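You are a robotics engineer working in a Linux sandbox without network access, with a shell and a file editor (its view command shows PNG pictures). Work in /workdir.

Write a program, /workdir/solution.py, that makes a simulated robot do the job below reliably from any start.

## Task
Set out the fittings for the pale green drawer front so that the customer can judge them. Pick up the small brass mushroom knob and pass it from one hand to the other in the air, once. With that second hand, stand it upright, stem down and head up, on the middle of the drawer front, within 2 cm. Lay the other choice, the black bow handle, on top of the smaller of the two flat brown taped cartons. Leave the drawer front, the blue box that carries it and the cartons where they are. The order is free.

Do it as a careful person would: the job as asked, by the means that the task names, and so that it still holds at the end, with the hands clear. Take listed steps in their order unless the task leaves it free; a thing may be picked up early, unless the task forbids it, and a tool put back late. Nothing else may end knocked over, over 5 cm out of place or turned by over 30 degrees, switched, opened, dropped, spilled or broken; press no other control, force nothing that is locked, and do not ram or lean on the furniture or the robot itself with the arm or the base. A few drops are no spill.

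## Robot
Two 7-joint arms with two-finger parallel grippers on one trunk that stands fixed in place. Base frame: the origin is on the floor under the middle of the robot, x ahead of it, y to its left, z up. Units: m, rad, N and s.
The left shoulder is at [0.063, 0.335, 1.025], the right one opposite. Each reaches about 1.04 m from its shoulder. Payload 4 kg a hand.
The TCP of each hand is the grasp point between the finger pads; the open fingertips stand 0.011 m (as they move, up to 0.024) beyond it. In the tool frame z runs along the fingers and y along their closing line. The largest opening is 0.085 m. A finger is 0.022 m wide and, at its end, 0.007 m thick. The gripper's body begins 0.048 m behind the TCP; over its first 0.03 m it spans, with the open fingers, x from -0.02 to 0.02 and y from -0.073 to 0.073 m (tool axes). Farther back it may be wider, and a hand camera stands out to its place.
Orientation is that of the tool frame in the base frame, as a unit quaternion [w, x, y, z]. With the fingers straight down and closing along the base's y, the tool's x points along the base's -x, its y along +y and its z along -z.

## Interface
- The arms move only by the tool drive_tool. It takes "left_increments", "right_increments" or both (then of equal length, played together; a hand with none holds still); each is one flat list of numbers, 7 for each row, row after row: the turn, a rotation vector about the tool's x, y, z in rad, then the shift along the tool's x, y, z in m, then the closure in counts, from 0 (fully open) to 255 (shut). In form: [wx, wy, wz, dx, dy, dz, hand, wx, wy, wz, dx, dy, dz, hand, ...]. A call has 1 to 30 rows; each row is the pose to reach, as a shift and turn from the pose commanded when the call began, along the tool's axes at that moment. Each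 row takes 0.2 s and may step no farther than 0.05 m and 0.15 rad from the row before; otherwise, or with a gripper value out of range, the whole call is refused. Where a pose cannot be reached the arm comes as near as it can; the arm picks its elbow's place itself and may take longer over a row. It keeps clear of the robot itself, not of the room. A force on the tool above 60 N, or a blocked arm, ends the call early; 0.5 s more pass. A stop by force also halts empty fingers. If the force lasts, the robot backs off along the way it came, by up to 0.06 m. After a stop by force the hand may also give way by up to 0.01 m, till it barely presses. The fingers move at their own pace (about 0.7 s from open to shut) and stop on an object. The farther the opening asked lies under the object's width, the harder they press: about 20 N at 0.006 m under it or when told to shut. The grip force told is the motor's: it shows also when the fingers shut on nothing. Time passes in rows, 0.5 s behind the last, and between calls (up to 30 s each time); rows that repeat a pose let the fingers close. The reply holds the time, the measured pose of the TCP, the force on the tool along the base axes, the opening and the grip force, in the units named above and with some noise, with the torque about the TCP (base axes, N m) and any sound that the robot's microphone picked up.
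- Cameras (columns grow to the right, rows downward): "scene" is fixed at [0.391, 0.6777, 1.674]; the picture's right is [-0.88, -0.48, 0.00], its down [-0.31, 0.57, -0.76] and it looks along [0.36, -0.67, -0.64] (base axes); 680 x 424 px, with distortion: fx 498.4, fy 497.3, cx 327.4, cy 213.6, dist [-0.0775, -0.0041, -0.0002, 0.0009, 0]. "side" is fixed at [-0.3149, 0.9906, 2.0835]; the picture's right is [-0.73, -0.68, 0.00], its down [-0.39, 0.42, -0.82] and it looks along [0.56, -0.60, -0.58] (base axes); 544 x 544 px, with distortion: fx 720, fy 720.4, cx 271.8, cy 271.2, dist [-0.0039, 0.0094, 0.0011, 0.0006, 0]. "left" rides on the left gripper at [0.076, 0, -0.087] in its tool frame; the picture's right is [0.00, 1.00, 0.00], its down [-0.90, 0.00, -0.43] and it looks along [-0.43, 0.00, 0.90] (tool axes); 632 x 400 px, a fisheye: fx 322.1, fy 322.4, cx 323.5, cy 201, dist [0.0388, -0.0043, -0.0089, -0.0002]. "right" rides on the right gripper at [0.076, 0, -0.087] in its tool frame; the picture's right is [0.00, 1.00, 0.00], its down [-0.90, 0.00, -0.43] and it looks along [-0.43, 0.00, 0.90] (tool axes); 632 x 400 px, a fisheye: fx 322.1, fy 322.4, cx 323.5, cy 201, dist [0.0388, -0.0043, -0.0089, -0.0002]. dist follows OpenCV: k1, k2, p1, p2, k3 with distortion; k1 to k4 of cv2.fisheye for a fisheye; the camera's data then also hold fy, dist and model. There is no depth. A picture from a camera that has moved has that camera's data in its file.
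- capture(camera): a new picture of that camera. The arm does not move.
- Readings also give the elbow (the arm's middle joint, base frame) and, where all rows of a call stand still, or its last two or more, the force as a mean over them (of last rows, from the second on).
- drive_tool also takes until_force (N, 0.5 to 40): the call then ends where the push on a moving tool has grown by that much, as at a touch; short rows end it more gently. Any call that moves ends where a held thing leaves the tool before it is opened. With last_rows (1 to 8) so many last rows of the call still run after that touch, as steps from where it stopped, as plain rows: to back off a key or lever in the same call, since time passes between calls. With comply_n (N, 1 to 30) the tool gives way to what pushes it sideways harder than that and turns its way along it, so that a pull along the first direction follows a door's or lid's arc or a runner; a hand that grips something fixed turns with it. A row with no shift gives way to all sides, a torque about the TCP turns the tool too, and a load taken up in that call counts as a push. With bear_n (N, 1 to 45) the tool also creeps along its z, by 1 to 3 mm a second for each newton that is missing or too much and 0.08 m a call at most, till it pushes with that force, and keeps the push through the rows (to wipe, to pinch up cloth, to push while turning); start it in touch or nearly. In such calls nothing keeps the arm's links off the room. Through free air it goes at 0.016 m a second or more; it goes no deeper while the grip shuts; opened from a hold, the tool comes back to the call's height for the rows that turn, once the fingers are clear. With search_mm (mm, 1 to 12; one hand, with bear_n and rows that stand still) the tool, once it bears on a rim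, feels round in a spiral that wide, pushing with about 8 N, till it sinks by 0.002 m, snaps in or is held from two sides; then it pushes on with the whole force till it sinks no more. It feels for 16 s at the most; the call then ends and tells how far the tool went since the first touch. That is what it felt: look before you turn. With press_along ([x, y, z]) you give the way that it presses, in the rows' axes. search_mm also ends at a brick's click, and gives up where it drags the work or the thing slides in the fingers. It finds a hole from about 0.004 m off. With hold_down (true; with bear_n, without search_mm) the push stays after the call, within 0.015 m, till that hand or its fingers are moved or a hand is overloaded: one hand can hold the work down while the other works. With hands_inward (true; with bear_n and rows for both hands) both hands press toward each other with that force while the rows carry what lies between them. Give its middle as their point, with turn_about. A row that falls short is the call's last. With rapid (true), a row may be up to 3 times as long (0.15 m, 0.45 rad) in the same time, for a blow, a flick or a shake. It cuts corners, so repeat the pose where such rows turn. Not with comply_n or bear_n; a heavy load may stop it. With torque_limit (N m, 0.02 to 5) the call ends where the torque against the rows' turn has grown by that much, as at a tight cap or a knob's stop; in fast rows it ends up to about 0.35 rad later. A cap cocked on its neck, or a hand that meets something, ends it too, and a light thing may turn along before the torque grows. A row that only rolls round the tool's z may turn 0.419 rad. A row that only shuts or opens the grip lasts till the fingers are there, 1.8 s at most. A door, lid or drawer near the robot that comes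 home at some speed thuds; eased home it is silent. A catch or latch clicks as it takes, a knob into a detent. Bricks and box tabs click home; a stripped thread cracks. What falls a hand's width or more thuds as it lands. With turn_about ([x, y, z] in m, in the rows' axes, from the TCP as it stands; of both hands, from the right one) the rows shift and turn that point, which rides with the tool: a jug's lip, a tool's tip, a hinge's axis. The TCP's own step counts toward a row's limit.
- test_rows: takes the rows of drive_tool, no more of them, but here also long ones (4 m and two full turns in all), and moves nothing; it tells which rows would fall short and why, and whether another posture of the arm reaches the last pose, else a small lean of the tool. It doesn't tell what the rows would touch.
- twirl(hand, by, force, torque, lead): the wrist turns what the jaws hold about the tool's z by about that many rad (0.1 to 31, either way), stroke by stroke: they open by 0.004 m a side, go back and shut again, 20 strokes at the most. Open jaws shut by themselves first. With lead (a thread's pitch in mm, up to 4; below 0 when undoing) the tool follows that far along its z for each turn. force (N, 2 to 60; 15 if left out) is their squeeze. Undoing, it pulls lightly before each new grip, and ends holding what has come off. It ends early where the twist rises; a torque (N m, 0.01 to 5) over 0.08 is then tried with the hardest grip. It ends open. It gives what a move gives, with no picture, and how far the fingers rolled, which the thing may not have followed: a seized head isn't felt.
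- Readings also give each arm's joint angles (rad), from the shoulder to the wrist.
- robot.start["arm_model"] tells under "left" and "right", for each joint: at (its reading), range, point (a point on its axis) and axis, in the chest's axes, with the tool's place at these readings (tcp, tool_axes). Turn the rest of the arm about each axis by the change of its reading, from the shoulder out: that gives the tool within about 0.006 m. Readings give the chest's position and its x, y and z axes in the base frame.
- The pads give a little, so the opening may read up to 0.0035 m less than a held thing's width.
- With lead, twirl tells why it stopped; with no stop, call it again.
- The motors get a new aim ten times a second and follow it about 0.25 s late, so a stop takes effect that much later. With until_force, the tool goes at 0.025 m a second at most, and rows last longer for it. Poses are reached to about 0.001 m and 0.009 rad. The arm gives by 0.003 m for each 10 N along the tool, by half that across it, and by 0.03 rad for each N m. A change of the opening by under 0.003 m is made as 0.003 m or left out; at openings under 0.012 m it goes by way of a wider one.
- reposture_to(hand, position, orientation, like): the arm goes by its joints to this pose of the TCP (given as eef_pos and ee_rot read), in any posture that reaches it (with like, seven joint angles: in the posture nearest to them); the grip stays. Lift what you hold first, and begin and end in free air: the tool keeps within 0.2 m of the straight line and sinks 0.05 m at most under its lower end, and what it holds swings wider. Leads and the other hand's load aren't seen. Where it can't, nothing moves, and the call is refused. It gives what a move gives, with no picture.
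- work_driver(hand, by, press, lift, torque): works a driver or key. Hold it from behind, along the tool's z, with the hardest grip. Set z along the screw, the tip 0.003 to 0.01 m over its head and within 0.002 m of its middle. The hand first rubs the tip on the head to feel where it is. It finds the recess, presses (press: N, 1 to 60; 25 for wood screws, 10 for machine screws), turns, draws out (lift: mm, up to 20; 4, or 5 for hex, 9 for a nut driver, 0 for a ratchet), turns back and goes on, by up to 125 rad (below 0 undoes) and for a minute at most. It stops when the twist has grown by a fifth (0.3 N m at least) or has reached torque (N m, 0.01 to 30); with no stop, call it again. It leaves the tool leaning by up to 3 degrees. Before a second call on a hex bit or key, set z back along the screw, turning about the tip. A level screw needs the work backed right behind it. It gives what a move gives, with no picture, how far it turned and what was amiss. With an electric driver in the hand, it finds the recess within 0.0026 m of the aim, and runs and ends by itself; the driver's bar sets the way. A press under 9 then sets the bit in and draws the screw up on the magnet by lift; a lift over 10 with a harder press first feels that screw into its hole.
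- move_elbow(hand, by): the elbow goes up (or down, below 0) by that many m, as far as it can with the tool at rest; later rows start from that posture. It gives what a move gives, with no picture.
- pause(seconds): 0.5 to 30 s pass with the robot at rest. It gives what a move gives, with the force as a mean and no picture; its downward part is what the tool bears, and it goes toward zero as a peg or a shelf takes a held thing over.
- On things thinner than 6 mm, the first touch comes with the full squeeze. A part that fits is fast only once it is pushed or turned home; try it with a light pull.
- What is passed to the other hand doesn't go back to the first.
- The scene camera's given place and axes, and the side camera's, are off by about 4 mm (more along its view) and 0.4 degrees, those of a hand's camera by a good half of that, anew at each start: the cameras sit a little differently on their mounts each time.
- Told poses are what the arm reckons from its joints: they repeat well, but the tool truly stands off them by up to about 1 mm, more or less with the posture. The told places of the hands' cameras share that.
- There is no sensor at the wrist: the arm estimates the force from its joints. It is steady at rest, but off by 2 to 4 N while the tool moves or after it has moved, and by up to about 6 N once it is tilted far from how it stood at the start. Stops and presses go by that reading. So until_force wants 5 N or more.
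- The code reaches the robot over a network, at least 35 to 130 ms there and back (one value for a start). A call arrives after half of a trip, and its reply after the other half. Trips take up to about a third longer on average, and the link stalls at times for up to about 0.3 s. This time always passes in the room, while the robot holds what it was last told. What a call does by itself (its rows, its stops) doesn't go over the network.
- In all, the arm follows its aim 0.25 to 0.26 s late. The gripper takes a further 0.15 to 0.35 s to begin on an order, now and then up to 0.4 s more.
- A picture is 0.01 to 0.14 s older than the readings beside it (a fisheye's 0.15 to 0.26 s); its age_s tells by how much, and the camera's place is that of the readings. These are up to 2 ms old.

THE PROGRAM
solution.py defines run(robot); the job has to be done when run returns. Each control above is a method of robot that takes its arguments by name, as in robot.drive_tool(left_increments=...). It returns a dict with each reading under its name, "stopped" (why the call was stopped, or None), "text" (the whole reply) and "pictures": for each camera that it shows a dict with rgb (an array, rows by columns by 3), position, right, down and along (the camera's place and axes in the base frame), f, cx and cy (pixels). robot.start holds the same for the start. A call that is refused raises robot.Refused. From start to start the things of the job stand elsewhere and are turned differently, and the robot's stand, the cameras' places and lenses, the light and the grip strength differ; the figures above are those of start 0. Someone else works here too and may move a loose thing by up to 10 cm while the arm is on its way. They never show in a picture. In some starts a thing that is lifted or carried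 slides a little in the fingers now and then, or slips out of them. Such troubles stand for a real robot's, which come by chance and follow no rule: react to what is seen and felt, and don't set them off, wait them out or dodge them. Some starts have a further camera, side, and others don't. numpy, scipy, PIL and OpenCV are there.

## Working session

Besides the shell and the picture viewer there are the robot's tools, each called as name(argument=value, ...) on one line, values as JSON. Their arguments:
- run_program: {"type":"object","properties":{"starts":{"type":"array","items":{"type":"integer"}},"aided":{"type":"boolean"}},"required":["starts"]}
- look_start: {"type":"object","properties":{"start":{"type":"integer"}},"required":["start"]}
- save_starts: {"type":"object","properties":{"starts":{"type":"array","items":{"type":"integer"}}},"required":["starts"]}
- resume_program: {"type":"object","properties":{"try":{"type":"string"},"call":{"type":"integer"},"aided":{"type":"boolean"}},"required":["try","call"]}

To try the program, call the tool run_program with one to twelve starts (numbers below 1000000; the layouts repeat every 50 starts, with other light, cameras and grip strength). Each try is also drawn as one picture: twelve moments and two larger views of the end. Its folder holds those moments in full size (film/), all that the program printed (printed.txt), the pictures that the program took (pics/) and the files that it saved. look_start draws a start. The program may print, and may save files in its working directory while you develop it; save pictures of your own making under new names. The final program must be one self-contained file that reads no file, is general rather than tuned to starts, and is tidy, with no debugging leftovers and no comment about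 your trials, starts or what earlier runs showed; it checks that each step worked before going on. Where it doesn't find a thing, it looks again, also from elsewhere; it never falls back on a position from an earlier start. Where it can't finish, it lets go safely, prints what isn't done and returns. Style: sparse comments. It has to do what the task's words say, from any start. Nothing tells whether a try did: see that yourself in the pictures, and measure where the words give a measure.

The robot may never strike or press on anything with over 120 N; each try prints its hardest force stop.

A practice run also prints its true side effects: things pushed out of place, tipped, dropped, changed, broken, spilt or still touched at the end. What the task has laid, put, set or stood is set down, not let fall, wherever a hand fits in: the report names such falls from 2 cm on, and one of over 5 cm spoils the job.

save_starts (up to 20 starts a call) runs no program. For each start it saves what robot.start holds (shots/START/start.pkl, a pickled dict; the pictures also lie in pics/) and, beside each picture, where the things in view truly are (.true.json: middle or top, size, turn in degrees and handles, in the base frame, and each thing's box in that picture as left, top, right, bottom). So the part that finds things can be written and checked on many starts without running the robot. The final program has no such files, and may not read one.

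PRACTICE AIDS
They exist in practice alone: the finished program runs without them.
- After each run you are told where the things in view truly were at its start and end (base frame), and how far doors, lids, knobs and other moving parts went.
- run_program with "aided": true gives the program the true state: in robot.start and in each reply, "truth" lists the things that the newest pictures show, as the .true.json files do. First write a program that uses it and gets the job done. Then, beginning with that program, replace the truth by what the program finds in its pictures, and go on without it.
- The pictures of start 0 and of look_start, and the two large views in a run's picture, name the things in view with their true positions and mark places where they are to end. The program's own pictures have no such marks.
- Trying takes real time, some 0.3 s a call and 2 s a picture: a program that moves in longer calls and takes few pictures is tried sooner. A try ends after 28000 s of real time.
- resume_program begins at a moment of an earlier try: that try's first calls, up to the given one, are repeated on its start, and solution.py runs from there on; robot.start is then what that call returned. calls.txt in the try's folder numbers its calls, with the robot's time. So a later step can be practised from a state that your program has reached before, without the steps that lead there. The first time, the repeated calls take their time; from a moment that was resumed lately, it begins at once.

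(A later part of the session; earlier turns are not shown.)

```bash
cd /workdir; cat src/c_plans.py
```

```text
# Planning

KNOB_JAWS, HANDLE_JAWS, PASS_JAWS = 0.044, 0.042, 0.048
AXIAL_HOLD = np.array([0.0, 0.0, 0.017])
PASS_HOLD, PASS_DIP = np.array([0.002, 0.0, 0.015]), np.radians(14)
PAD_GRID = np.array([(x, 0, z) for x in np.arange(-0.0085, 0.0086, 0.0005) for z in np.arange(-0.012, -0.0024, 0.0005)])
GOOD_GAP, LEAST_GAP = 0.010, 0.002


def best_plan(chain, options, penalty):
    """The cheapest of (cost, pose, ...) options once a costly penalty (None: no good) is added."""
    best, best_cost = None, np.inf
    for option in sorted(options, key=lambda o: o[0]):
        if option[0] >= best_cost - 0.05:
            break
        extra = penalty(*option[1:])
        if extra is not None and option[0] + extra < best_cost and chain.posture(option[1]) is not None:
            best, best_cost = option, option[0] + extra
    return best and (best_cost, *best[1:])


def approach_penalty(room, chain, pose, widths, least=LEAST_GAP, backs=(0.02, 0.045, 0.07)):
    """A cost for the tightest place on the way along the fingers to a pose."""
    gap = np.inf
    for back, width in [(0, w) for w in widths] + [(b, max(widths)) for b in backs]:
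        gap = min(gap, room.gap(chain.within_reach(backed(pose, back)), width))
        if gap < least:
            return None
    return 8 * (max(0, GOOD_GAP - gap) / GOOD_GAP) ** 2


def pad_hold(R, height, width, wish):
    """The place between the pads, nearest to the wish, to hold a point at this height with the pads clear of the top below."""
    tip = fingertip(width) * UP
    corners = tip + np.array([(x, y, 0) for x in (-0.011, 0.011) for y in (-width / 2 - 0.007, width / 2 + 0.007)])
    lowest = (corners @ R[2]).min() - 0.0018
    if wish @ R[2] - lowest <= height:
        return wish
    holds = tip + PAD_GRID
    holds = holds[holds @ R[2] - lowest <= height]
    return holds[np.linalg.norm(holds - wish, axis=1).argmin()] if len(holds) else None


def plan_view(room, chain, target, swing=0.0, distance=0.28, slope=np.radians(55)):
    """A pose in free air from which the hand's camera sees a point."""
    options = []
    for turned in np.radians(np.arange(-45, 46, 15)):
        for steep in np.radians(np.arange(25, 81, 5)):
            R = aim(chain.bearing(target) + turned, steep - np.radians(17))
            sight = aim(chain.bearing(target) + turned, steep)[:, 2]
            for far in distance + np.arange(0, 0.31, 0.03):
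                pose = pose_at(target - far * sight, R, CAMERA_AT)
                if chain.reaches(pose):
                    options.append((2 * chain.strain(pose) + 2 * abs(turned - swing) + 2 * abs(steep - slope) + 6 * far, pose))
    plan = best_plan(chain, options, lambda pose: 0 if room.gap(pose, KNOB_JAWS) > 0.04 else None)
    return plan and plan[1]


def hold_angle(axis):
    """The knob's axis in the tool: 0 with the head to the camera, 90 degrees with it to the palm."""
    return np.arctan2(-axis[2], axis[0])


def held_axis(angle):
    return np.array([np.cos(angle), 0, -np.sin(angle)])


def knob_in_tool(knob, pose):
    return Knob(pose.R.T @ (knob.head - pose.p), pose.R.T @ knob.axis)


def knob_in_room(held, pose):
    return Knob(pose.p + pose.R @ held.head, pose.R @ held.axis)


def is_lying(knob):
    return abs(knob.axis[2]) < 0.7


def knob_grips(chain, knob, dips=np.radians(np.r_[20:70:5, 70:121:10])):
    """Grips on the knob as (cost, pose): across the rim of its head or, if it lies, also from end to end."""
    bearing, head = chain.bearing(knob.head), knob.head
    if is_lying(knob):
        middle = head - 0.007 * knob.axis
        grips = [(heading(knob.axis) + side + skew, dip, 0, 12 * abs(skew), point)
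                 for side, point in zip(degrees(0, 90, 180, 270), (head, middle, head, middle))
                 for skew in degrees(0, -10, 10, -20, 20) for dip in dips]
    else:
        grips = [(bearing + swing, dip, roll, 5 * abs(roll), head)
                 for swing in np.radians(np.arange(-90, 91, 7.5)) for dip in dips
                 for roll in (degrees(0, -12, 12, -24, 24) if dip < 1 and knob.axis[2] > 0 else [0])]
    ground = head[2] - rest_height(knob.axis)
    for azimuth, dip, roll, cost, point in grips:
        R = aim(azimuth, dip, roll)
        depth = AXIAL_HOLD[2] if abs(R[:, 2] @ knob.axis) > 0.999 else 0.010 if dip > 0.65 else 0.013
        hold = pad_hold(R, point[2] - ground, KNOB_WIDTH, depth * UP)
        if hold is not None and chain.reaches(pose := pose_at(point, R, hold)):
            yield cost + chain.strain(pose) + 0.5 * (1 - np.cos(azimuth - bearing)), pose


def resting_ways(axis):
    """For each way in which the held knob can be set down, the tool's dip and axes that do it."""
    ways = {}
    for name, end in (("upright", axis), ("inverted", -axis)):
        dip = hold_angle(end)
        if abs(axis[1]) < 0.45 and 0 < dip < 2:
            ways[name] = dip, turn_between(aim(0, dip) @ end, UP) @ aim(0, dip)
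    dips = np.radians(np.arange(22, 129, 4))
    slopes = axis[0] * np.cos(dips) - axis[2] * np.sin(dips)
    best = np.argmin(abs(slopes - np.sin(LYING_SLOPE)) + 0.1 * abs(dips - 1))
    if 0.14 < slopes[best] < 0.56:
        ways["lying"] = dips[best], aim(0, dips[best])
    return ways


def giver_wish(axis):
    """How far a hold is from one that serves for the pass."""
    if abs(axis[2]) > 0.9995:
        return 0
    ways = resting_ways(axis)
    flat = [ways[name][0] for name in ("upright", "inverted") if name in ways and ways[name][0] > 0.34]
    return 6 + 2 * abs(flat[0] - 0.9) if flat else 14 if "lying" in ways else 40


def taker_wish(axis):
    """How far a hold is from one that stands the knob on the drawer front."""
    ways = resting_ways(axis)
    if "upright" in ways and ways["upright"][0] > 0.2:
        return min(8, 12 * abs(ways["upright"][0] - 0.4))
    return 14 + 2 * abs(ways["lying"][0] - 0.9) if "lying" in ways else 22 if "inverted" in ways else 40


def plan_knob_pick(room, chain, knob, wish):
    options = [(cost + wish(pose.R.T @ knob.axis), pose) for cost, pose in knob_grips(chain, knob)]
    for least in (LEAST_GAP, -0.012):
        plan = best_plan(chain, options, lambda pose: approach_penalty(room, chain, pose, (KNOB_WIDTH, KNOB_JAWS), least))
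        if plan:
            return plan
    return None


def plan_standing(room, chain, held, spot, axes, leans=(0,), shorts=(0,)):
    """The pose that sets a held knob on a spot; if need be leaning a little, or short of the spot."""
    bearing, options = chain.bearing(spot), []
    for lean in leans:
        leaning = turn(Y, lean) @ axes
        head = spot + UP * rest_height(leaning @ held.axis)
        for azimuth, short in product(bearing + np.radians(np.arange(-100, 101, 4)), shorts):
            pose = pose_at(head - short * level(bearing), turn(UP, azimuth) @ leaning, held.head)
            if chain.reaches(pose):
                options.append((chain.strain(pose) + 20 * abs(lean) + 250 * short + 2 * (1 - np.cos(azimuth - bearing)), pose))
    plan = best_plan(chain, options, lambda pose: approach_penalty(room, chain, pose, (KNOB_WIDTH, KNOB_JAWS), backs=(0.02, 0.05)))
    return plan and plan[1]


def plan_on_front(room, chain, held):
    upright = resting_ways(held.axis).get("upright")
    leans, shorts = degrees(0, -3, -6, -9, 2, 4, 5, 6, 7, 8, 9), (0, 0.003, 0.006, 0.009, 0.012, 0.04, 0.07)
    return upright and plan_standing(room, chain, held, room.front.top, upright[1], leans, shorts)


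def plan_put_down(room, chain, held, near, order):
    """A pose that sets the knob down, the best way up, where the same hand can take it from straight above."""
    spots, ways = [], resting_ways(held.axis)
    for top in (room.small, room.large, room.counter):
        for point, free in zip(*room.spots(top, 0.0125 if top is room.large else 0.02)):
            above = pose_at(point + 0.025 * UP, aim(0, np.pi / 2), AXIAL_HOLD)
            if free > 0.024 and chain.reaches(above):
                spots.append((point, 3 * np.linalg.norm(point - near) + 0.3 * chain.strain(above), min(free, 0.07)))
    for name in [name for name in order if name in ways]:
        axes = ways[name][1]
        ranked = sorted(spots, key=lambda s: s[1] + (0.15 if name == "lying" else 0.05) / s[2])
        reached = [p for p, _, _ in ranked if chain.reaches(Pose(p + 0.02 * UP, turn(UP, chain.bearing(p)) @ axes))]
        for point in reached[:30] + reached[30::15]:
            grips = list(knob_grips(chain, Knob(point + 0.02 * UP, UP), [np.pi / 2]))
            if best_plan(chain, grips, lambda pose: approach_penalty(room, chain, pose, (KNOB_JAWS,), 0.007)):
                if pose := plan_standing(room, chain, held, point, axes):
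                    return pose
    return None


def crosswise(axis, side):
    """The taker's axes in those of the giver, who holds the knob with its head to the palm or away from it."""
    return aim(side * np.pi / 2, -np.sign(axis[2]) * np.pi / 2).T @ aim(0, PASS_DIP)


def taker_pose(giver, held, side):
    return pose_at(giver.p + giver.R @ held.head, giver.R @ crosswise(held.axis, side), PASS_HOLD)


def plan_pass(room, giver, taker, axis):
    """The giver's pose for the pass, low over the drawer front, and the side that the taker comes from."""
    options, held = [], Knob(AXIAL_HOLD, axis)
    crossings = [(side, crosswise(axis, side)) for side in (-1, 1)]
    rolls = np.radians(np.arange(-60, 61, 10) if axis[2] < 0 else np.r_[-130:-69:10, 70:131:10])
    bearing = taker.bearing(room.front.top)
    for swing, dip, roll in product(np.radians(np.arange(-40, 41, 10)), degrees(-5, 0, 5, 10, 15, 20), rolls):
        R = aim(bearing + swing, dip, roll)
        for side, crossing in crossings:
            if (first_R := R @ crossing.T)[2, 0] <= 0:
                continue
            for u, rise in product((-0.02, -0.06, -0.1), (0.06, 0.075, 0.09, 0.12)):
                head = room.front.at(u, 0, FRONT_TOP + rise)
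                first, second = pose_at(head, first_R, AXIAL_HOLD), pose_at(head, R, PASS_HOLD)
                if taker.reaches(second) and giver.reaches(first) and giver.reaches(backed(first, 0.05)):
                    cost = 30 * rise - 10 * u + abs(roll) + abs(swing) + giver.strain(first) + taker.strain(second)
                    options.append((cost, first, side))

    def penalty(first, side):
        second = taker_pose(first, held, side)
        if min(room.gap(second, PASS_JAWS), room.gap(backed(second, 0.09), PASS_JAWS), room.gap(first, PASS_JAWS)) < 0.02:
            return None
        return None if taker.posture(second) is None else 0

    plan = best_plan(giver, options, penalty)
    return plan and plan[1:]


def handle_frame(handle):
    return np.stack([handle.along, handle.posts, np.cross(handle.along, handle.posts)], 1)


def handle_points(handle):
    shape = box_points((-BAR_LENGTH / 2, BAR_LENGTH / 2), (-BAR_WIDTH / 2, BAR_WIDTH / 2 + POST_LENGTH),
                       (-BAR_HEIGHT / 2, BAR_HEIGHT / 2), 0.03)
    return handle.bar + shape @ handle_frame(handle).T


def handle_in_tool(handle, pose):
    """The handle in the tool frame, once the pads have turned it square."""
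    skew = turn(UP, wrapped(heading(pose.R[:, 1]) + np.pi / 2 - heading(handle.along), np.pi))
    return Handle(pose.R.T @ (handle.bar - pose.p), pose.R.T @ skew @ handle.along, pose.R.T @ skew @ handle.posts)


def handle_grip(handle, azimuth, dip):
    R = aim(azimuth, dip)
    return pose_at(handle.bar + 0.002 * UP, R, pad_hold(R, BAR_HEIGHT / 2 + 0.002, BAR_WIDTH, np.array([0, 0, 0.015])))


def handle_grips(chain, handle):
    """Grips across the middle of the bar as (cost, pose, dip)."""
    for side, skew, dip in product((0, np.pi), degrees(0, -15, 15, -30, 30, -42, 42), np.radians(np.arange(30, 101, 5))):
        azimuth = heading(handle.along) + side + skew
        if chain.reaches(pose := handle_grip(handle, azimuth, dip)):
            yield chain.strain(pose) + 8 * abs(skew) - 2 * np.cos(azimuth - chain.bearing(handle.bar)) - dip, pose, dip


def plan_laying(room, chain, held, top, spots, spread=90):
    """The pose that lays a held handle flat, well inside the free part of a top."""
    up = handle_frame(held)[:, 2]
    flat = turn_between(up * np.sign(up @ (1, 0, -1)), UP)
    flat = turn(UP, np.pi / 2 - heading(-flat[:, 1])) @ flat
    outline, options = handle_points(held), []
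    for spot in spots:
        for swing in np.radians(np.arange(-spread, spread + 1, 10)):
            pose = pose_at(spot + UP * BAR_HEIGHT / 2, turn(UP, chain.bearing(spot) + swing) @ flat, held.bar)
            if chain.reaches(shifted(pose, 0.01 * UP)):
                free = room.free_radius(top, pose.p + outline @ pose.R.T).min()
                if free > 0.012:
                    options.append((chain.strain(pose) + 0.08 / min(free, 0.05) + abs(swing), pose))
    return best_plan(chain, options, lambda pose: approach_penalty(room, chain, shifted(pose, 0.002 * UP), (BAR_WIDTH, HANDLE_JAWS)))


def free_spots(room, top, least, spacing):
    points, free = room.spots(top, spacing)
    return points[free > least]


def handy_spots(room, chain):
    """Spots on the counter where the arm can take the handle at any slant."""
    spots = free_spots(room, room.counter, 0.09, 0.03)
    return spots[np.argsort(abs(np.linalg.norm((spots - chain.shoulder)[:, :2], axis=1) - 0.66))[:25]]


def plan_handle_pick(room, chain, handle):
    """The best grip on the handle; one that can also lay it on the carton is preferred."""
    spots, laying = free_spots(room, room.small, 0.04, 0.025), {}

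    def penalty(pose, dip):
        tight = approach_penalty(room, chain, pose, (BAR_WIDTH, HANDLE_JAWS))
        if tight is None:
            return None
        if dip not in laying:
            square = handle_grip(handle, heading(handle.along), dip)
            plan = plan_laying(room, chain, handle_in_tool(handle, square), room.small, spots, 50)
            laying[dip] = min(plan[0], 9) if plan else 9
        return tight + laying[dip]

    return best_plan(chain, list(handle_grips(chain, handle)), penalty)


def footprint(thing):
    """A box round a loose thing, to keep the hands off it."""
    if isinstance(thing, Knob):
        return Slab(thing.head + 0.016 * UP, 0, (0.042, 0.042), 0.036)
    middle = thing.bar + thing.posts * POST_LENGTH / 2
    return Slab(middle + 0.008 * UP, heading(thing.along), (BAR_LENGTH, BAR_WIDTH + POST_LENGTH), 0.02)


def displacement(old, new):
    """The shift and the turn about the vertical between two sightings of a thing."""
    if isinstance(old, Handle):
        return new.bar - old.bar, wrapped(heading(new.along) - heading(old.along), np.pi)
    if abs(new.axis[2] - old.axis[2]) > 0.3:
        return new.head - old.head, np.pi
    return new.head - old.head, wrapped(heading(new.axis) - heading(old.axis)) if is_lying(old) else 0.0
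```

```bash
cd /workdir; cat src/d_arms.py src/e_job.py
```

```text
# Motion

OPENINGS = (0.0, 0.0084, 0.018, 0.0319, 0.042, 0.0519, 0.0693, 0.0853)
CLOSURES = (255, 230, 200, 160, 130, 100, 50, 0)


class Arm:
    """One arm with its hand: what it was told, what it reads and what it holds."""

    def __init__(self, robot, hand):
        self.robot, self.hand, self.chain = robot, hand, Chain(robot.start, hand)
        self.other, self.load, self.closure = None, None, 0
        self.read(robot.start)
        self.goal = self.pose

    def read(self, reply):
        w, x, y, z = reply[self.hand + "_ee_rot"]
        self.pose = Pose(np.array(reply[self.hand + "_eef_pos"]), Rotation.from_quat([x, y, z, w]).as_matrix())
        self.joints = np.array(reply[self.hand + "_joint angles"])
        self.width = reply[self.hand + "_gripper_width"]

    def holds(self):
        return self.closure == 255 and self.width > 0.004

    def drive(self, poses, **options):
        """Plays one row for each pose; tells why the arm stopped early, if it did."""
        for first in range(0, len(poses), 30):
            part, (p, R) = poses[first:first + 30], self.goal
            rows = [float(x) for pose in part for x in (*rotvec(R.T @ pose.R), *(R.T @ (pose.p - p)), self.closure)]
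            reply = self.robot.drive_tool(**{self.hand + "_increments": rows}, **options)
            self.read(reply)
            self.goal = self.pose if reply["stopped"] else part[-1]
            if reply["stopped"]:
                self.read(self.robot.pause(seconds=0.8))
                return reply["stopped"]
        distance, angle = apart(self.goal, self.pose)
        if distance > 0.012 or angle > 0.07:
            self.goal = self.pose
            return "the arm fell short"
        return None

    def follow(self, poses, **options):
        if reason := self.drive(poses + poses[-1:], **options):
            raise Setback(f"{self.hand} hand: {reason}")

    def line(self, pose, step=0.02, **options):
        self.follow([self.chain.within_reach(p) for p in way([self.goal, pose], step)], **options)

    def touch(self, pose, force, step=0.002):
        """Creeps to a pose, or till something is in the way; tells how far off it ended."""
        self.drive(way([self.goal, pose], step) + [pose], until_force=force)
        return apart(self.goal, pose)[0]

    def jaws(self, width):
        self.closure = int(round(np.interp(width, OPENINGS, CLOSURES)))
        self.load = None
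        self.drive([self.goal])
        if width and abs(self.width - width) > 0.004:
            self.drive([self.goal] * 3)

    def grip(self, least, most):
        self.jaws(0)
        self.drive([self.goal] * 2)
        return least < self.width < most

    def span(self):
        return round(float(np.clip(self.width, 0.002, 0.085)), 3)

    def body(self, pose, joints):
        """Points on the hand and the arm, and how thick it is round them."""
        hand, links = pose.p + hand_points(self.span())[1][::5] @ pose.R.T, self.chain.links(joints)
        return np.vstack([hand, links]), np.r_[np.full(len(hand), 0.005), np.full(len(links), 0.048)]

    def is_free(self, room, path):
        """Whether hand, load and arm keep off the room and the other arm along a path."""
        start, goal = self.goal, path[-1]
        ends = [(end, room.gap(end, self.span(), self.load) - 0.002) for end in (start, goal)]
        for pose in path[len(path) // 2::-1] + path[len(path) // 2:]:
            margin = min([0.017] + [gap + 0.12 * apart(pose, end)[0] for end, gap in ends])
            if self.chain.stretch(pose) < 0.29 or room.gap(pose, self.span(), self.load) < margin:
                return False
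        points, thickness = self.other.body(self.other.goal, self.other.joints)
        joints, between_arms = self.joints, []
        for pose in [start] + path:
            joints, error = self.chain.track(joints, pose, 6)
            if error > 0.004 or room.distance(self.chain.links(joints), 0.08) < 0.062:
                return False
            own, own_thickness = self.body(pose, joints)
            between_arms.append((cdist(own, points) - thickness - own_thickness[:, None]).min())
        return min(between_arms) > min(0.03, between_arms[0] - 0.003, between_arms[-1] - 0.003)

    def routes(self, room, goal):
        """Lists of corner poses that lead to the goal: the short ones first and, with a load, the low ones."""
        start, found = self.goal, []
        shares = ((0, 1), (0.3, 0.7), (0.5, 0.5), (0, 0.6), (0.4, 1))
        for rise, share, back, early in product((0, 0.02, 0.045, 0.08, 0.13, 0.2), shares, (0, 0.1, 0.2), (False, True)):
            corners = []
            for pose, turned in zip(blend(start, goal, share), blend(start, goal, (0.6, 1) if early else share)):
                p = pose.p - back * level(self.chain.bearing(pose.p))
                corners.append(Pose(np.array([p[0], p[1], max(start.p[2], goal.p[2]) + rise]), turned.R))
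            found.append([start, *corners, goal])

        def cost(corners):
            points = np.vstack([np.linspace(a.p, b.p, 5) for a, b in zip(corners, corners[1:])])
            falls = 0 if self.load is None else np.array([min(p[2] - room.height_under(p), 0.3) for p in points[1:]])
            turning = sum(apart(a, b)[1] for a, b in zip(corners, corners[1:]))
            return (np.linalg.norm(np.diff(points, axis=0), axis=1) * (1 + 12 * falls)).sum() + 0.02 * turning

        return sorted([[start, goal]] + found, key=cost)

    def route(self, room, goal):
        for corners in self.routes(room, goal)[:120]:
            corners = [self.chain.within_reach(c) for c in corners]
            path = [self.chain.within_reach(p) for p in way(corners, 0.03 if self.load is None else 0.018)]
            if self.is_free(room, path):
                return path
        return None

    def travel(self, room, goal):
        if max(apart(self.goal, goal)) < 0.001:
            return
        path = self.route(room, goal)
        if path is None:
            self.rest(room)
            path = self.route(room, goal)
        if path is None:
            raise Setback(f"{self.hand} hand: no free way")
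        self.follow(path)

    def rest_pose(self, yaw):
        azimuth = yaw + np.sign(self.chain.shoulder[1]) * 0.15
        return Pose(self.chain.shoulder + 0.42 * level(azimuth) + 0.28 * UP, aim(azimuth, np.radians(32)))

    def unwind(self, pose):
        """Goes through free air to a pose, into an elbow-up posture."""
        x, y, z, w = Rotation.from_matrix(pose.R).as_quat().tolist()
        reply = self.robot.reposture_to(hand=self.hand, position=pose.p.tolist(), orientation=[w, x, y, z],
                                        like=self.chain.posture(pose).tolist())
        self.read(reply)
        self.goal = self.pose
        if reply["stopped"]:
            raise Setback(f"{self.hand} hand: {reply['stopped']}")

    def rest(self, room):
        pose = self.rest_pose(room.small.yaw)
        if max(apart(self.goal, pose)) > 0.02:
            path = self.route(room, pose)
            if path is None:
                clear = backed(self.goal, 0.04)
                above = shifted(clear, max(0.0, FRONT_TOP + 0.15 - clear.p[2]) * UP)
                self.drive([self.chain.within_reach(p) for p in way([self.goal, clear, above], 0.012)])
            else:
                self.follow(path)
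        twist = abs(wrapped(self.joints - self.chain.posture(pose))).max()
        if twist > 0.6 or max(apart(self.goal, pose)) > 0.02:
            self.unwind(pose)


# The job


class Job:
    def __init__(self, robot):
        self.robot = robot
        self.arms = left, right = [Arm(robot, hand) for hand in HANDS]
        left.other, right.other = right, left
        self.eyes = Eyes(robot.start)
        self.room = None
        self.last_seen = {}
        self.giver, self.passed, self.held = None, False, None

    def look(self, arm):
        picture = self.robot.capture(camera=arm.hand)["pictures"][arm.hand]
        return self.eyes.hand_view(picture, arm.hand, arm.pose, arm.width)

    def fixed_views(self):
        for camera in self.eyes.fixed:
            yield View(self.robot.capture(camera=camera)["pictures"][camera])

    def look_at(self, arm, target, **wishes):
        pose = plan_view(self.room, arm.chain, target, **wishes)
        if pose is None:
            raise Setback(f"{arm.hand} hand: no place to look from")
        self.go(arm, pose)
        return self.look(arm)

    def go(self, arm, pose):
        """Travels to a pose; an idle other arm makes way first."""
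        if not arm.other.holds():
            arm.other.rest(self.room)
        arm.travel(self.room, pose)

    def nearer_arm(self, point):
        return min(self.arms, key=lambda arm: np.linalg.norm(point - arm.chain.shoulder))

    def survey(self):
        """Finds the drawer front and the cartons."""
        for arm in self.arms:
            arm.unwind(arm.rest_pose(0))
        self.room = find_room([*self.fixed_views(), *map(self.look, self.arms)])
        if self.room is None:
            raise Setback("the drawer front was not found")
        for arm in self.arms:
            arm.rest(self.room)

    def search(self, name, spot):
        """Looks for a thing where it was last seen and then everywhere it may have gone."""
        room = self.room
        self.room.loose.pop(name, None)

        def views():
            if name in self.last_seen:
                yield self.look_at(self.nearer_arm(self.last_seen[name]), self.last_seen[name])
            yield from map(self.look, self.arms)
            yield from self.fixed_views()

        for view in views():
            if thing := spot(view, room):
                self.note(name, thing)
                return thing
        raise Setback(f"the {name} was not found")

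    def note(self, name, thing):
        self.last_seen[name] = thing[0]
        self.room.loose[name] = footprint(thing)

    def close_in(self, arm, name, thing, pose, jaws, measure):
        """Brings the open fingers round a thing, looking on the way; gives the thing as last seen."""
        arm.jaws(jaws)
        self.go(arm, arm.chain.within_reach(backed(pose, 0.07)))
        del self.room.loose[name]
        for back in (0.03, 0.0, None):
            seen = measure(self.look(arm), self.room, thing)
            if seen is None and back is None:
                break
            if seen is None:
                raise Setback(f"the {name} is not where it was")
            self.last_seen[name] = seen[0]
            shift, twist = displacement(thing, seen)
            if np.linalg.norm(shift) > 0.015 or abs(twist) > 0.2:
                raise Setback(f"the {name} has moved")
            spin = turn(UP, twist)
            pose, thing = Pose(seen[0] + spin @ (pose.p - thing[0]), spin @ pose.R), seen
            if back:
                arm.line(backed(pose, back), 0.01)
            elif back == 0 or np.linalg.norm(shift) > 0.001:
                if arm.touch(pose, 12, 0.004) > 0.004:
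                    raise Setback(f"the fingers met something on the way to the {name}")
        return thing

    def release(self, arm, jaws):
        arm.jaws(jaws)
        near, far = backed(arm.goal, 0.03), backed(arm.goal, 0.07)
        arm.drive([arm.chain.within_reach(p) for p in way([arm.goal, near], 0.006) + way([near, far], 0.015) + [far]])

    def back_off(self):
        """After a setback, empty hands open and leave what they are close to."""
        for arm in self.arms:
            if not arm.holds():
                if arm.width < KNOB_JAWS - 0.004:
                    arm.jaws(KNOB_JAWS)
                if self.room and self.room.gap(arm.goal, arm.span()) < 0.04:
                    arm.drive([arm.chain.within_reach(p) for p in way([arm.goal, backed(arm.goal, 0.06)], 0.01)])

    def persist(self, step, tries):
        for _ in range(tries):
            try:
                if step():
                    return True
            except (Setback, self.robot.Refused) as setback:
                print("Setback:", setback)
                self.back_off()
        return False

    # The handle

    def handle_is_laid(self, handle):
        points = handle_points(handle)
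        return abs(points[:, 2].min() - SMALL_TOP) < 0.006 and self.room.small.inset(points).min() > 0

    def handle_step(self):
        arm = next((arm for arm in self.arms if arm.holds()), None)
        if arm is None:
            handle = self.search("handle", spot_handle)
            if self.handle_is_laid(handle):
                return True
            arm = self.pick_handle(handle)
        self.lay_handle(arm)
        return False

    def pick_handle(self, handle):
        room, near = self.room, self.nearer_arm(handle.bar)
        del room.loose["handle"]
        for arm in (near, near.other):
            if plan := plan_handle_pick(room, arm.chain, handle):
                break
        else:
            raise Setback("the handle is out of reach")
        self.note("handle", handle)
        handle = self.close_in(arm, "handle", handle, plan[1], HANDLE_JAWS, fit_handle)
        if not arm.grip(0.005, 0.016):
            arm.jaws(HANDLE_JAWS)
            raise Setback("the grip on the handle failed")
        self.held = handle_in_tool(handle, arm.pose)
        arm.load = handle_points(self.held)
        arm.line(shifted(arm.goal, 0.025 * UP), 0.006)
        return arm

    def lay_handle(self, arm):
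        room = self.room
        plan = plan_laying(room, arm.chain, self.held, room.small, free_spots(room, room.small, 0.03, 0.015))
        plan = plan or plan_laying(room, arm.chain, self.held, room.counter, handy_spots(room, arm.chain), 10)
        if plan is None:
            raise Setback("no place for the handle is within reach")
        try:
            self.go(arm, arm.chain.within_reach(shifted(plan[1], 0.025 * UP)))
            arm.line(shifted(plan[1], 0.008 * UP), 0.006)
            arm.touch(shifted(plan[1], -0.0005 * UP), 6)
        finally:
            self.last_seen["handle"] = self.below(arm)
        self.release(arm, 0.03)

    def below(self, arm):
        point = arm.pose.p + 0.015 * arm.pose.R[:, 2]
        return np.r_[point[:2], max(self.room.height_under(point), COUNTER_TOP) + 0.01]

    # The knob

    def knob_stands(self, knob):
        offset = self.room.front.local(knob.head)
        return knob.axis[2] > 0.95 and abs(offset[2] - 0.02) < 0.008 and np.linalg.norm(offset[:2]) < 0.017

    def knob_step(self):
        arm = self.giver and (self.giver.other if self.passed else self.giver)
        if arm is None or not arm.holds():
            knob = self.search("knob", spot_knob)
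            if self.passed and self.knob_stands(knob):
                return True
            arm = self.pick_knob(arm, knob)
        try:
            self.check_hold(arm)
            if not self.passed and abs(self.held.axis[2]) > 0.996:
                self.pass_knob()
            elif self.passed and (pose := plan_on_front(self.room, arm.chain, self.held)):
                self.set_down(arm, pose)
            else:
                order = ("upright", "lying", "inverted") if self.passed else ("upright", "inverted", "lying")
                pose = plan_put_down(self.room, arm.chain, self.held, arm.pose.p, order)
                if pose is None:
                    raise Setback("no place for the knob is within reach")
                self.set_down(arm, pose)
        except Setback:
            self.last_seen["knob"] = self.below(self.giver.other if self.passed else self.giver)
            raise
        return False

    def pick_knob(self, arm, knob):
        room = self.room
        if arm is None:
            arm = self.giver = self.nearer_arm(knob.head)
        del room.loose["knob"]
        plan = plan_knob_pick(room, arm.chain, knob, taker_wish if self.passed else giver_wish)
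        if plan is None:
            raise Setback("the knob is out of reach")
        self.note("knob", knob)
        knob = self.close_in(arm, "knob", knob, plan[1], KNOB_JAWS, fit_knob)
        if not arm.grip(0.022 if is_lying(knob) else 0.027, 0.036):
            arm.jaws(KNOB_JAWS)
            raise Setback("the grip on the knob failed")
        self.held = knob_in_tool(knob, arm.pose)
        arm.load = knob_points(self.held)
        arm.line(shifted(arm.goal, 0.015 * UP), 0.004)
        return arm

    def check_hold(self, arm):
        """Measures how the knob sits in the fingers now."""
        if not arm.holds():
            raise Setback("the knob has slipped out")
        self.held = fit_held_knob(self.look(arm), self.held) or self.held
        arm.load = knob_points(self.held)

    def set_down(self, arm, pose):
        planned = self.held
        self.go(arm, arm.chain.within_reach(shifted(pose, 0.015 * UP)))
        self.check_hold(arm)
        if np.linalg.norm(planned.head - self.held.head) > 0.003 or planned.axis @ self.held.axis < 0.996:
            return
        pose = shifted(pose, pose.R @ (planned.head - self.held.head))
        arm.line(shifted(pose, 0.005 * UP), 0.004)
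        arm.touch(pose, 6)
        self.last_seen["knob"] = knob_in_room(self.held, arm.pose).head
        self.release(arm, KNOB_JAWS)

    def pass_knob(self):
        giver, taker, room = self.giver, self.giver.other, self.room
        plan = plan_pass(room, giver.chain, taker.chain, UP * np.sign(self.held.axis[2]))
        if plan is None:
            raise Setback("the hands can't meet")
        pose, side = plan
        taker.jaws(PASS_JAWS)
        self.go(giver, pose)
        taker.travel(room, backed(taker_pose(giver.pose, self.held, side), 0.09))
        self.check_hold(giver)
        if abs(self.held.axis[2]) < 0.996:
            return
        meeting = taker_pose(giver.pose, self.held, side)
        taker.line(backed(meeting, 0.035), 0.012)
        self.look(taker)
        if taker.touch(meeting, 8, 0.004) > 0.003 or not taker.grip(0.028, 0.034):
            self.release(taker, PASS_JAWS)
            raise Setback("the second hand did not get hold of the knob")
        self.look(taker)
        self.held = knob_in_tool(knob_in_room(self.held, giver.pose), taker.pose)
        taker.load, self.passed = knob_points(self.held), True
        self.release(giver, 0.04)
        giver.rest(room)

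    def finish(self):
        for arm in self.arms:
            arm.rest(self.room)


def run(robot):
    job = Job(robot)
    job.survey()
    print("handle", job.persist(job.handle_step, 10))
    print("knob", job.persist(job.knob_step, 14))
    job.finish()
```

```bash
cd /workdir; for f in work/geo.py work/data.py work/padfit.py work/devlog.py work/truth_eyes.py work/build.sh work/crops.py work/mont.py work/offline.py work/brief.sh; do echo "## $f"; cat $f; done; ls runs; ls shots/0 shots/0/pics; cat shots/0/pics/000_scene.true.json | head -c 3000
```

```text
## work/geo.py
import numpy as np, cv2, pickle, json, glob
def project(pic, P):
    P=np.asarray(P,float); d=P-pic['position']
    x,y,z=d@pic['right'],d@pic['down'],d@pic['along']
    k=pic['dist']
    if pic['model']=='fisheye':
        r=np.maximum(np.hypot(x,y),1e-9); t=np.arctan2(r,z); t2=t*t
        s=t*(1+t2*(k[0]+t2*(k[1]+t2*(k[2]+t2*k[3]))))/r
        a,b=x*s,y*s
    else:
        z=np.maximum(z,1e-6); x,y=x/z,y/z; r2=x*x+y*y
        s=1+r2*(k[0]+r2*(k[1]+r2*k[4]))
        a=x*s+2*k[2]*x*y+k[3]*(r2+2*x*x); b=y*s+k[2]*(r2+2*y*y)+2*k[3]*x*y
    return np.stack([pic['cx']+pic['f']*a,pic['cy']+pic['fy']*b],-1)
def rays(pic, uv):
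    uv=np.asarray(uv,float); a=(uv[...,0]-pic['cx'])/pic['f']; b=(uv[...,1]-pic['cy'])/pic['fy']; k=pic['dist']
    if pic['model']=='fisheye':
        r=np.maximum(np.hypot(a,b),1e-9); t=r.copy()
        for _ in range(8):
            t2=t*t; t=r/(1+t2*(k[0]+t2*(k[1]+t2*(k[2]+t2*k[3]))))
        x,y,z=a/r*np.sin(t),b/r*np.sin(t),np.cos(t)
    else:
        x,y=a,b
        for _ in range(8):
            r2=x*x+y*y; s=1+r2*(k[0]+r2*(k[1]+r2*k[4]))
            x,y=(a-2*k[2]*x*y-k[3]*(r2+2*x*x))/s,(b-k[2]*(r2+2*y*y)-2*k[3]*x*y)/s
        z=np.ones_like(x)
    d=x[...,None]*pic['right']+y[...,None]*pic['down']+z[...,None]*pic['along']
    return d/np.linalg.norm(d,axis=-1,keepdims=True)
def load(i):
    s=pickle.load(open(f'/workdir/shots/{i}/start.pkl','rb')); th={}
    for f in glob.glob(f'/workdir/shots/{i}/pics/*.true.json'):
        for t in json.load(open(f))['things']: th.setdefault(t['name'],t)
    return s,th
def room(th):
    d=th['drawer front']; a=np.radians(d['yaw'])
    return np.array([[np.cos(a),-np.sin(a),0],[np.sin(a),np.cos(a),0],[0,0,1]]),np.array(d['centre'][:2]+[0])
def drawbox(im,pic,R,o,lo,hi,col,sc=1):
    import itertools
    c=np.array(list(itertools.product(*zip(lo,hi))),float)
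    for i in range(8):
        for j in range(i):
            if bin(i^j).count('1')==1:
                P=np.linspace(c[i],c[j],30)@R.T+o
                P=P[(P-pic['position'])@pic['along']>0.05]
                if len(P)<2: continue
                uv=project(pic,P); 
                if pic['model']!='fisheye':
                    d=P-pic['position']; uv=uv[np.hypot(d@pic['right'],d@pic['down'])/(d@pic['along'])<1.3]
                if len(uv)>1: cv2.polylines(im,[(((uv+.5)*sc-.5)*16).astype(np.int32)],False,col,1,cv2.LINE_AA,4)
def loadpic(png):
    p=json.load(open(png[:-4]+'.json'))
    for k in ('position','right','down','along','dist'): p[k]=np.array(p[k])
    p['rgb']=cv2.imread(png)[...,::-1].copy(); return p
## work/data.py
import sys; sys.path.insert(0,'/workdir/work')
import glob, pickle, os, cv2, numpy as np
from geo import loadpic
from mont import mont
def runlog(d):
    log=pickle.load(open(d+'/log.pkl','rb'))
    pngs=sorted((p for p in glob.glob(d+'/pics/*.png') if not os.path.basename(p).startswith('000')),key=lambda p:int(os.path.basename(p).split('_')[0]))
    pngs=pngs[len(pngs)-len(log):] if len(pngs)>len(log) else pngs
    for e,p in zip(log,pngs):
        assert p.endswith(e['camera']+'.png'),(d,p,e['camera']); e['png']=p; e['run']=d
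    return [e for e in log if 'png' in e]
def rundir(n): return glob.glob('/workdir/runs/%03d_*'%n)[0]
if __name__=='__main__':
    log={e['n']:e for e in runlog(rundir(int(sys.argv[1])))}; ims=[]
    for n in eval(sys.argv[2]):
        im=cv2.imread(log[n]['png']); cv2.putText(im,'%d %s'%(n,log[n]['camera']),(5,20),0,.7,(0,255,255),2); ims.append(im)
    c=int(sys.argv[3]) if len(sys.argv)>3 else 4
    mont(ims,c,'/workdir/work/m1.png',(474,300) if c>3 else None)
## work/padfit.py
import sys; sys.path.insert(0,'/workdir/work')
from geo import *; from mont import mont
from scipy.spatial.transform import Rotation as Rot
from scipy.ndimage import map_coordinates
from scipy.optimize import minimize
def rot(q): return Rot.from_quat([q[1],q[2],q[3],q[0]]).as_matrix()
def segs(m):
    yo,yi,zr,zt,y0,xl,z2=m
    return [((11,yo,zr+2),(11,yo,zt-10),1),((11,yi,zr+2),(11,yi,zt-3),-1),((11,yi+1,zr),(11,yo-1,zr),1),((11,yi+1,zt),(11,yo-2,zt),0),((-8,y0,z2),(8,y0,z2),0),((xl,y0,zr+3),(xl,y0,zt-3),0)]
def pts(m,w):
    h=w/2*1e3; tip=-34+np.sqrt(57.5**2-(h-5.7)**2); P=[];Q=[];S=[]
    for s in (1,-1):
        for a,b,sg in segs(m):
            L=(np.linspace(a,b,8)+[0,h,tip])*[1,s,1]/1e3; P.append(L); Q.append(L+(L[-1]-L[0])*.01); S.append(sg)
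    return np.array(P),np.array(Q),np.array(S)
data=[]
for i in range(50):
    s,th=load(i)
    for h in ('left','right'):
        pic=s['pictures'][h]; p=np.array(s[h+'_eef_pos']); R=rot(s[h+'_ee_rot'])
        t=dict(pic,position=R.T@(pic['position']-p),**{k:R.T@pic[k] for k in ('right','down','along')})
        g=cv2.GaussianBlur(np.log(pic['rgb'].mean(2).astype(np.float32)+10),(0,0),.7)
        data.append((t,np.gradient(g),s[h+'_gripper_width']))
print(np.mean([d[0]['position'] for d in data],0),np.std([d[0]['position'] for d in data],0))
def score(d,m,D,per=False):
    t,(gv,gu),w=d; P,Q,S=pts(m,w)
    tg=project(t,Q)-project(t,P); n=np.stack([-tg[...,1],tg[...,0]],-1); n/=np.linalg.norm(n,axis=-1,keepdims=True)
    uv=project(t,P[None]-D[:,None,None]); c=[uv[...,1],uv[...,0]]
    g=(map_coordinates(gu,c,order=1)*n[...,0]+map_coordinates(gv,c,order=1)*n[...,1])
    g=np.sign(g)*np.sqrt(abs(g)+.01)-np.sign(g)*.1
    sg=np.array([-1,1,-1,0,0,0,1,-1,1,0,0,0])*SG
    v=np.where(sg[:,None]!=0,g*sg[:,None],abs(g)).mean(-1)
    return g.mean(-1) if per else v.sum(-1)
def grid(r,n): a=np.linspace(-r,r,n); return np.stack(np.meshgrid(a,a,a),-1).reshape(-1,3)
def fit(d,m):
    c=np.zeros(3)
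    for r,n in ((.005,15),(.001,7),(.0003,5)):
        D=c+grid(r,n); sc=score(d,m,D); c=D[sc.argmax()]
    return c,sc.max()
m=np.array([7.0,1.6,-35,-.5,0,-10.5,.5]); SG=1
if __name__=='__main__':
  for it in range(4):
    F=[fit(d,m) for d in data]; D=np.array([f[0] for f in F]); print(it,m.round(2),'mean',(D.mean(0)*1e3).round(2),'std',(D.std(0)*1e3).round(2),'max',(abs(D).max(0)*1e3).round(1),np.percentile([f[1] for f in F],[0,10,50]).round(2),flush=True)
    per=np.mean([score(d,m,c[None],True)[0] for d,c in zip(data,D)],0); print(per.round(2))
    D=D-D.mean(0)
    for k in range(7):
        c=[]
        for e in np.arange(-1.5,1.6,.15):
            m2=m.copy(); m2[k]+=e; c.append((sum(score(d,m2,x[None])[0] for d,x in zip(data,D)),e))
        m[k]+=max(c)[1]
## work/devlog.py


# DEV: logging
import pickle as _pickle, time as _time, traceback as _tb, sys as _sys
ALL = {}
class _Spy:
    def __init__(s, robot):
        s.r = robot; s.start = robot.start; s.Refused = robot.Refused; s.state = dict(robot.start); s.log = []; s.n = 0; s.t = _time.process_time()
        s.took(robot.start)
    def took(s, r):
        if "truth" in r and "pictures" in r and r["pictures"]:
            if "TRUTH" in globals(): TRUTH.clear(); TRUTH.update({t["name"]: t for t in r["truth"]})
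            ALL.update({t["name"]: t for t in r["truth"]})
    def __getattr__(s, name):
        def call(**kw):
            cpu = _time.process_time() - s.t
            try: r = getattr(s.r, name)(**kw)
            finally: s.t = _time.process_time()
            s.n += 1; s.took(r); s.state.update({k: v for k, v in r.items() if k != "pictures"})
            who = "<".join(f.name for f in _tb.extract_stack()[::-1][1:7] if f.name not in ("drive", "follow", "persist", "run", "_run", "<genexpr>", "views", "<module>"))
            if name == "capture":
                keep = {k: v for k, v in s.state.items() if k.endswith(("_eef_pos", "_ee_rot", "_gripper_width", "joint angles"))}
                s.log.append(dict(keep, n=s.n, camera=kw["camera"], who=who, truth=r.get("truth")))
                _pickle.dump(s.log, open("log.pkl", "wb"))
                print(s.n, "capture", kw["camera"], who, "cpu %.1f" % cpu if cpu > .5 else "")
            elif name != "pause":
                h = kw.get("hand") or ("left" if "left_increments" in kw else "right")
                rows = len(kw.get(h + "_increments", [])) // 7
                odd = [k for k in r if "reach" in k or "sound" in k or "heard" in k]
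                print(s.n, "t%.0f" % r["clock"], h[0].upper(), who, rows, np.round(r[h + "_eef_pos"], 3).tolist(), "q", np.round(r[h + "_joint angles"], 1).tolist(), "w%.1f" % (1e3 * r[h + "_gripper_width"]), "F", r[h + "_ft_force"], (r["stopped"] or "")[:70], [(k, r[k]) for k in odd] or "", "cpu %.1f" % cpu if cpu > .5 else "")
            return r
        return call
_run = run
def run(robot): _run(_Spy(robot))
## work/truth_eyes.py


# DEV: truth-based eyes
TRUTH = {}
class View:
    def __init__(self, picture, pose=None, width=None):
        self.truth = dict(TRUTH); self.pose = pose
class Eyes:
    def __init__(self, start): self.fixed = [c for c in start["pictures"] if c not in HANDS]
    def hand_view(self, picture, hand, pose, width): return View(picture, pose, width)
def find_room(views):
    t = ALL["drawer front"]; return Room(t["centre"], np.radians(t["yaw"]))
def spot_knob(view, room):
    t = view.truth.get("brass knob")
    if not t: return None
    if t["tilt"] > 170: return Knob(np.array(t["centre"]) - .007 * UP, -UP)
    if t["tilt"] > 10: print("DEV lying", t); return None
    return Knob(np.array(t["centre"]) + .007 * UP, UP)
def fit_knob(view, room, guess): return spot_knob(view, room)
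def fit_held_knob(view, held):
    t = view.truth.get("brass knob")
    if t:
        c = view.pose.R.T @ (np.array(t["centre"]) - view.pose.p)
        print("   DEV held", (1e3 * (c + .007 * held.axis)).round(1), "believed", (1e3 * held.head).round(1), "tilt", t["tilt"], "believed", round(np.degrees(np.arccos(np.clip((view.pose.R @ held.axis)[2], -1, 1))), 1))
    return None
def spot_handle(view, room):
    t = view.truth.get("bow handle")
    if not t: return None
    a = level(np.radians(t["yaw"])); n = np.cross(UP, a) * HSIGN
    return Handle(np.array(t["centre"]) - .0115 * n, a, n)
HSIGN = 1
def fit_handle(view, room, guess): return spot_handle(view, room)
## work/build.sh
#!/bin/bash
cd /workdir
case $1 in
 truth) cat src/a_geometry.py src/c_plans.py src/d_arms.py src/e_job.py work/truth_eyes.py work/devlog.py > solution.py;;
 dev) cat src/a_geometry.py src/b_vision.py src/c_plans.py src/d_arms.py src/e_job.py $2 work/devlog.py > solution.py;;
 *) cat src/a_geometry.py src/b_vision.py src/c_plans.py src/d_arms.py src/e_job.py > solution.py;;
esac
python3 -c "import ast;ast.parse(open('solution.py').read())" && wc -l solution.py
## work/crops.py
from data import *
from geo import project
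ims=[]
for d in sorted(glob.glob('/workdir/runs/009*')+glob.glob('/workdir/runs/010*')):
    last=None
    for e in runlog(d):
        t=[t for t in e['truth'] or [] if t['name']=='brass knob']
        if not t or e['camera'] not in('left','right'): continue
        pic=loadpic(e['png']); c=np.array(t[0]['centre']); r=np.linalg.norm(c-pic['position']); uv=project(pic,c)
        if r>.3 or (last is not None and abs(last[0]-r)<.01 and np.linalg.norm(last[1]-c)<.01): continue
        last=r,c
        h=int(.03/r*322); im=cv2.getRectSubPix(pic['rgb'][...,::-1].copy(),(2*h,2*h),tuple(map(float,uv))); im=cv2.resize(im,(156,156),interpolation=cv2.INTER_CUBIC)
        cv2.putText(im,'%s:%d t%d'%(d.split('start')[1],e['n'],t[0]['tilt']),(2,12),0,.42,(0,255,255),1); ims.append(im)
print(len(ims)); mont(ims[:108],12,'/workdir/work/m1.png')
## work/mont.py
import sys, cv2, numpy as np
def mont(ims, cols, out, size=None):
    if size is None: size=(max(i.shape[1] for i in ims),max(i.shape[0] for i in ims))
    W,H=size
    rows=(len(ims)+cols-1)//cols
    M=np.zeros((rows*H,cols*W,3),np.uint8)
    for k,im in enumerate(ims):
        s=min(W/im.shape[1],H/im.shape[0])
        if s!=1: im=cv2.resize(im,None,fx=s,fy=s,interpolation=cv2.INTER_AREA if s<1 else cv2.INTER_CUBIC)
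        im=im[:H,:W]
        M[(k//cols)*H:(k//cols)*H+im.shape[0],(k%cols)*W:(k%cols)*W+im.shape[1]]=im
    cv2.imwrite(out,M)
if __name__=='__main__':
    out=sys.argv[1]; cols=int(sys.argv[2])
    ims=[]
    for f in sys.argv[3:]:
        im=cv2.imread(f); cv2.putText(im,f[-32:],(5,15),0,0.5,(0,255,255),1); ims.append(im)
    mont(ims,cols,out)
## work/offline.py
import sys,time; sys.path.insert(0,'/workdir/work')
from geo import load
exec(open('/workdir/src/a_geometry.py').read()+open('/workdir/src/c_plans.py').read())
np.set_printoptions(linewidth=200,suppress=True,precision=3)
def desc(room,ch,pose,w):
    z=pose.R[:,2]; return 'az%4d dip%3d roll%3d st%.3f gap%4.1f'%(np.degrees(heading(-pose.R[:,1])-np.pi/2+np.pi)%360-180,np.degrees(np.arctan2(-z[2],pose.R[2,0])),np.degrees(np.arcsin(pose.R[2,1])),ch.stretch(pose),1e3*room.gap(pose,w))
def true_handle(t):
    a=level(np.radians(t['yaw'])); n=np.cross(UP,a); return Handle(np.array(t['centre'])-.0115*n,a,n)
if __name__=='__main__':
 for i in eval(sys.argv[1]):
    s,th=load(i); D=th['drawer front']; room=Room(D['centre'],np.radians(D['yaw'])); ch={h:Chain(s,h) for h in HANDS}
    if 'k' in sys.argv[2]:
        K=Knob(np.array(th['brass knob']['centre'])+.007*UP,UP); t0=time.time()
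        g,t=('right','left') if i==29 else ('left','right')
        pk=plan_knob_pick(room,ch[g],K,giver_wish); t1=time.time()
        if not pk: print(i,'NO PICK'); continue
        held=knob_in_tool(K,pk[1])
        rg=plan_put_down(room,ch[g],held,K.head,['upright']); t2=time.time()
        ps=plan_pass(room,ch[g],ch[t],-UP); t3=time.time();ps2=plan_pass(room,ch[g],ch[t],UP)
        pl=plan_on_front(room,ch[t],Knob(PASS_HOLD,held_axis(PASS_DIP))); t4=time.time()
        print(i,'K',room.front.local(K.head)[:2],desc(room,ch[g],pk[1],KNOB_JAWS),'| rg',rg and room.front.local(rg.p+rg.R@held.head)[:2],'| pass',[ps and (room.front.local(ps[0].p+ps[0].R@AXIAL_HOLD)[[0,2]]) for ps in (ps,ps2)],'| place',pl and desc(room,ch[t],pl,KNOB_JAWS),pl and '%.0f'%(1e3*np.linalg.norm(room.front.local(pl.p+pl.R@PASS_HOLD)[:2])),'t',np.diff([t0,t1,t2,t3,t4]).round(0),flush=True)
    if 'h' in sys.argv[2]:
        H=true_handle(th['bow handle']); t0=time.time(); c=ch['right']
        pk=plan_handle_pick(room,c,H); t1=time.time()
        if not pk: print(i,'NO HANDLE PICK', H.bar, np.degrees(wrapped(heading(H.along)-c.bearing(H.bar),np.pi)), np.linalg.norm((H.bar-c.shoulder)[:2])); continue
        held=handle_in_tool(H,pk[1]); pl=plan_laying(room,c,held,room.small,free_spots(room,room.small,.03,.015)); t2=time.time()
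        print(i,'H r%.2f rel%4d'%(np.linalg.norm((H.bar-c.shoulder)[:2]),np.degrees(wrapped(heading(H.along)-c.bearing(H.bar),np.pi))),desc(room,c,pk[1],HANDLE_JAWS),'| lay',pl and (desc(room,c,pl[1],HANDLE_JAWS),room.front.local(pl[1].p)[:2],round(pl[0],1)),np.diff([t0,t1,t2]).round(0),flush=True)
## work/brief.sh
#!/bin/bash
for p in "$@"; do for d in /workdir/runs/$p*; do echo "== $d"; grep -E "DEV held|Setback|stopped|out of reach|^handle|^knob|Error|done|sound" $d/printed.txt | grep -v "Setback.*stopped" | sed -e 's/knob_step//; s/handle_step//; s/; the command.*//; s/ q \[[^]]*\]//; s/ F \[[^]]*\]//' | cut -c1-170 | uniq | head -${N:-22}; done; done
004_start3
005_start3
006_start12
007_start12
008_start3
009_start0
010_start1
010_start12
010_start2
010_start24
010_start29
010_start4
shots/0:
pics
start.pkl

shots/0/pics:
000_left.json
000_left.png
000_left.true.json
000_right.json
000_right.png
000_right.true.json
000_scene.json
000_scene.png
000_scene.true.json
000_side.json
000_side.png
000_side.true.json
{"time_s": 0.0, "things": [{"name": "brass knob", "centre": [0.975, 0.231, 0.988], "size": [0.031, 0.031, 0.026], "yaw": -159.0, "tilt": 0, "foot_top_z": [0.975, 1.001], "box": [161, 248, 177, 265]}, {"name": "drawer front", "centre": [0.87, 0.08, 1.058], "size": [0.3, 0.14, 0.018], "yaw": 0.0, "tilt": 0, "foot_top_z": [1.049, 1.067], "box": [173, 161, 340, 253]}, {"name": "bow handle", "centre": [0.521, -0.641, 0.876], "size": [0.15, 0.032, 0.012], "yaw": 137.0, "tilt": 0, "foot_top_z": [0.87, 0.882], "box": [482, 136, 520, 167]}, {"name": "runner kit carton", "centre": [0.908, 0.097, 0.947], "size": [0.58, 0.262, 0.055], "yaw": -90.0, "tilt": 0, "foot_top_z": [0.92, 0.975], "box": [88, 149, 357, 380]}]}
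```

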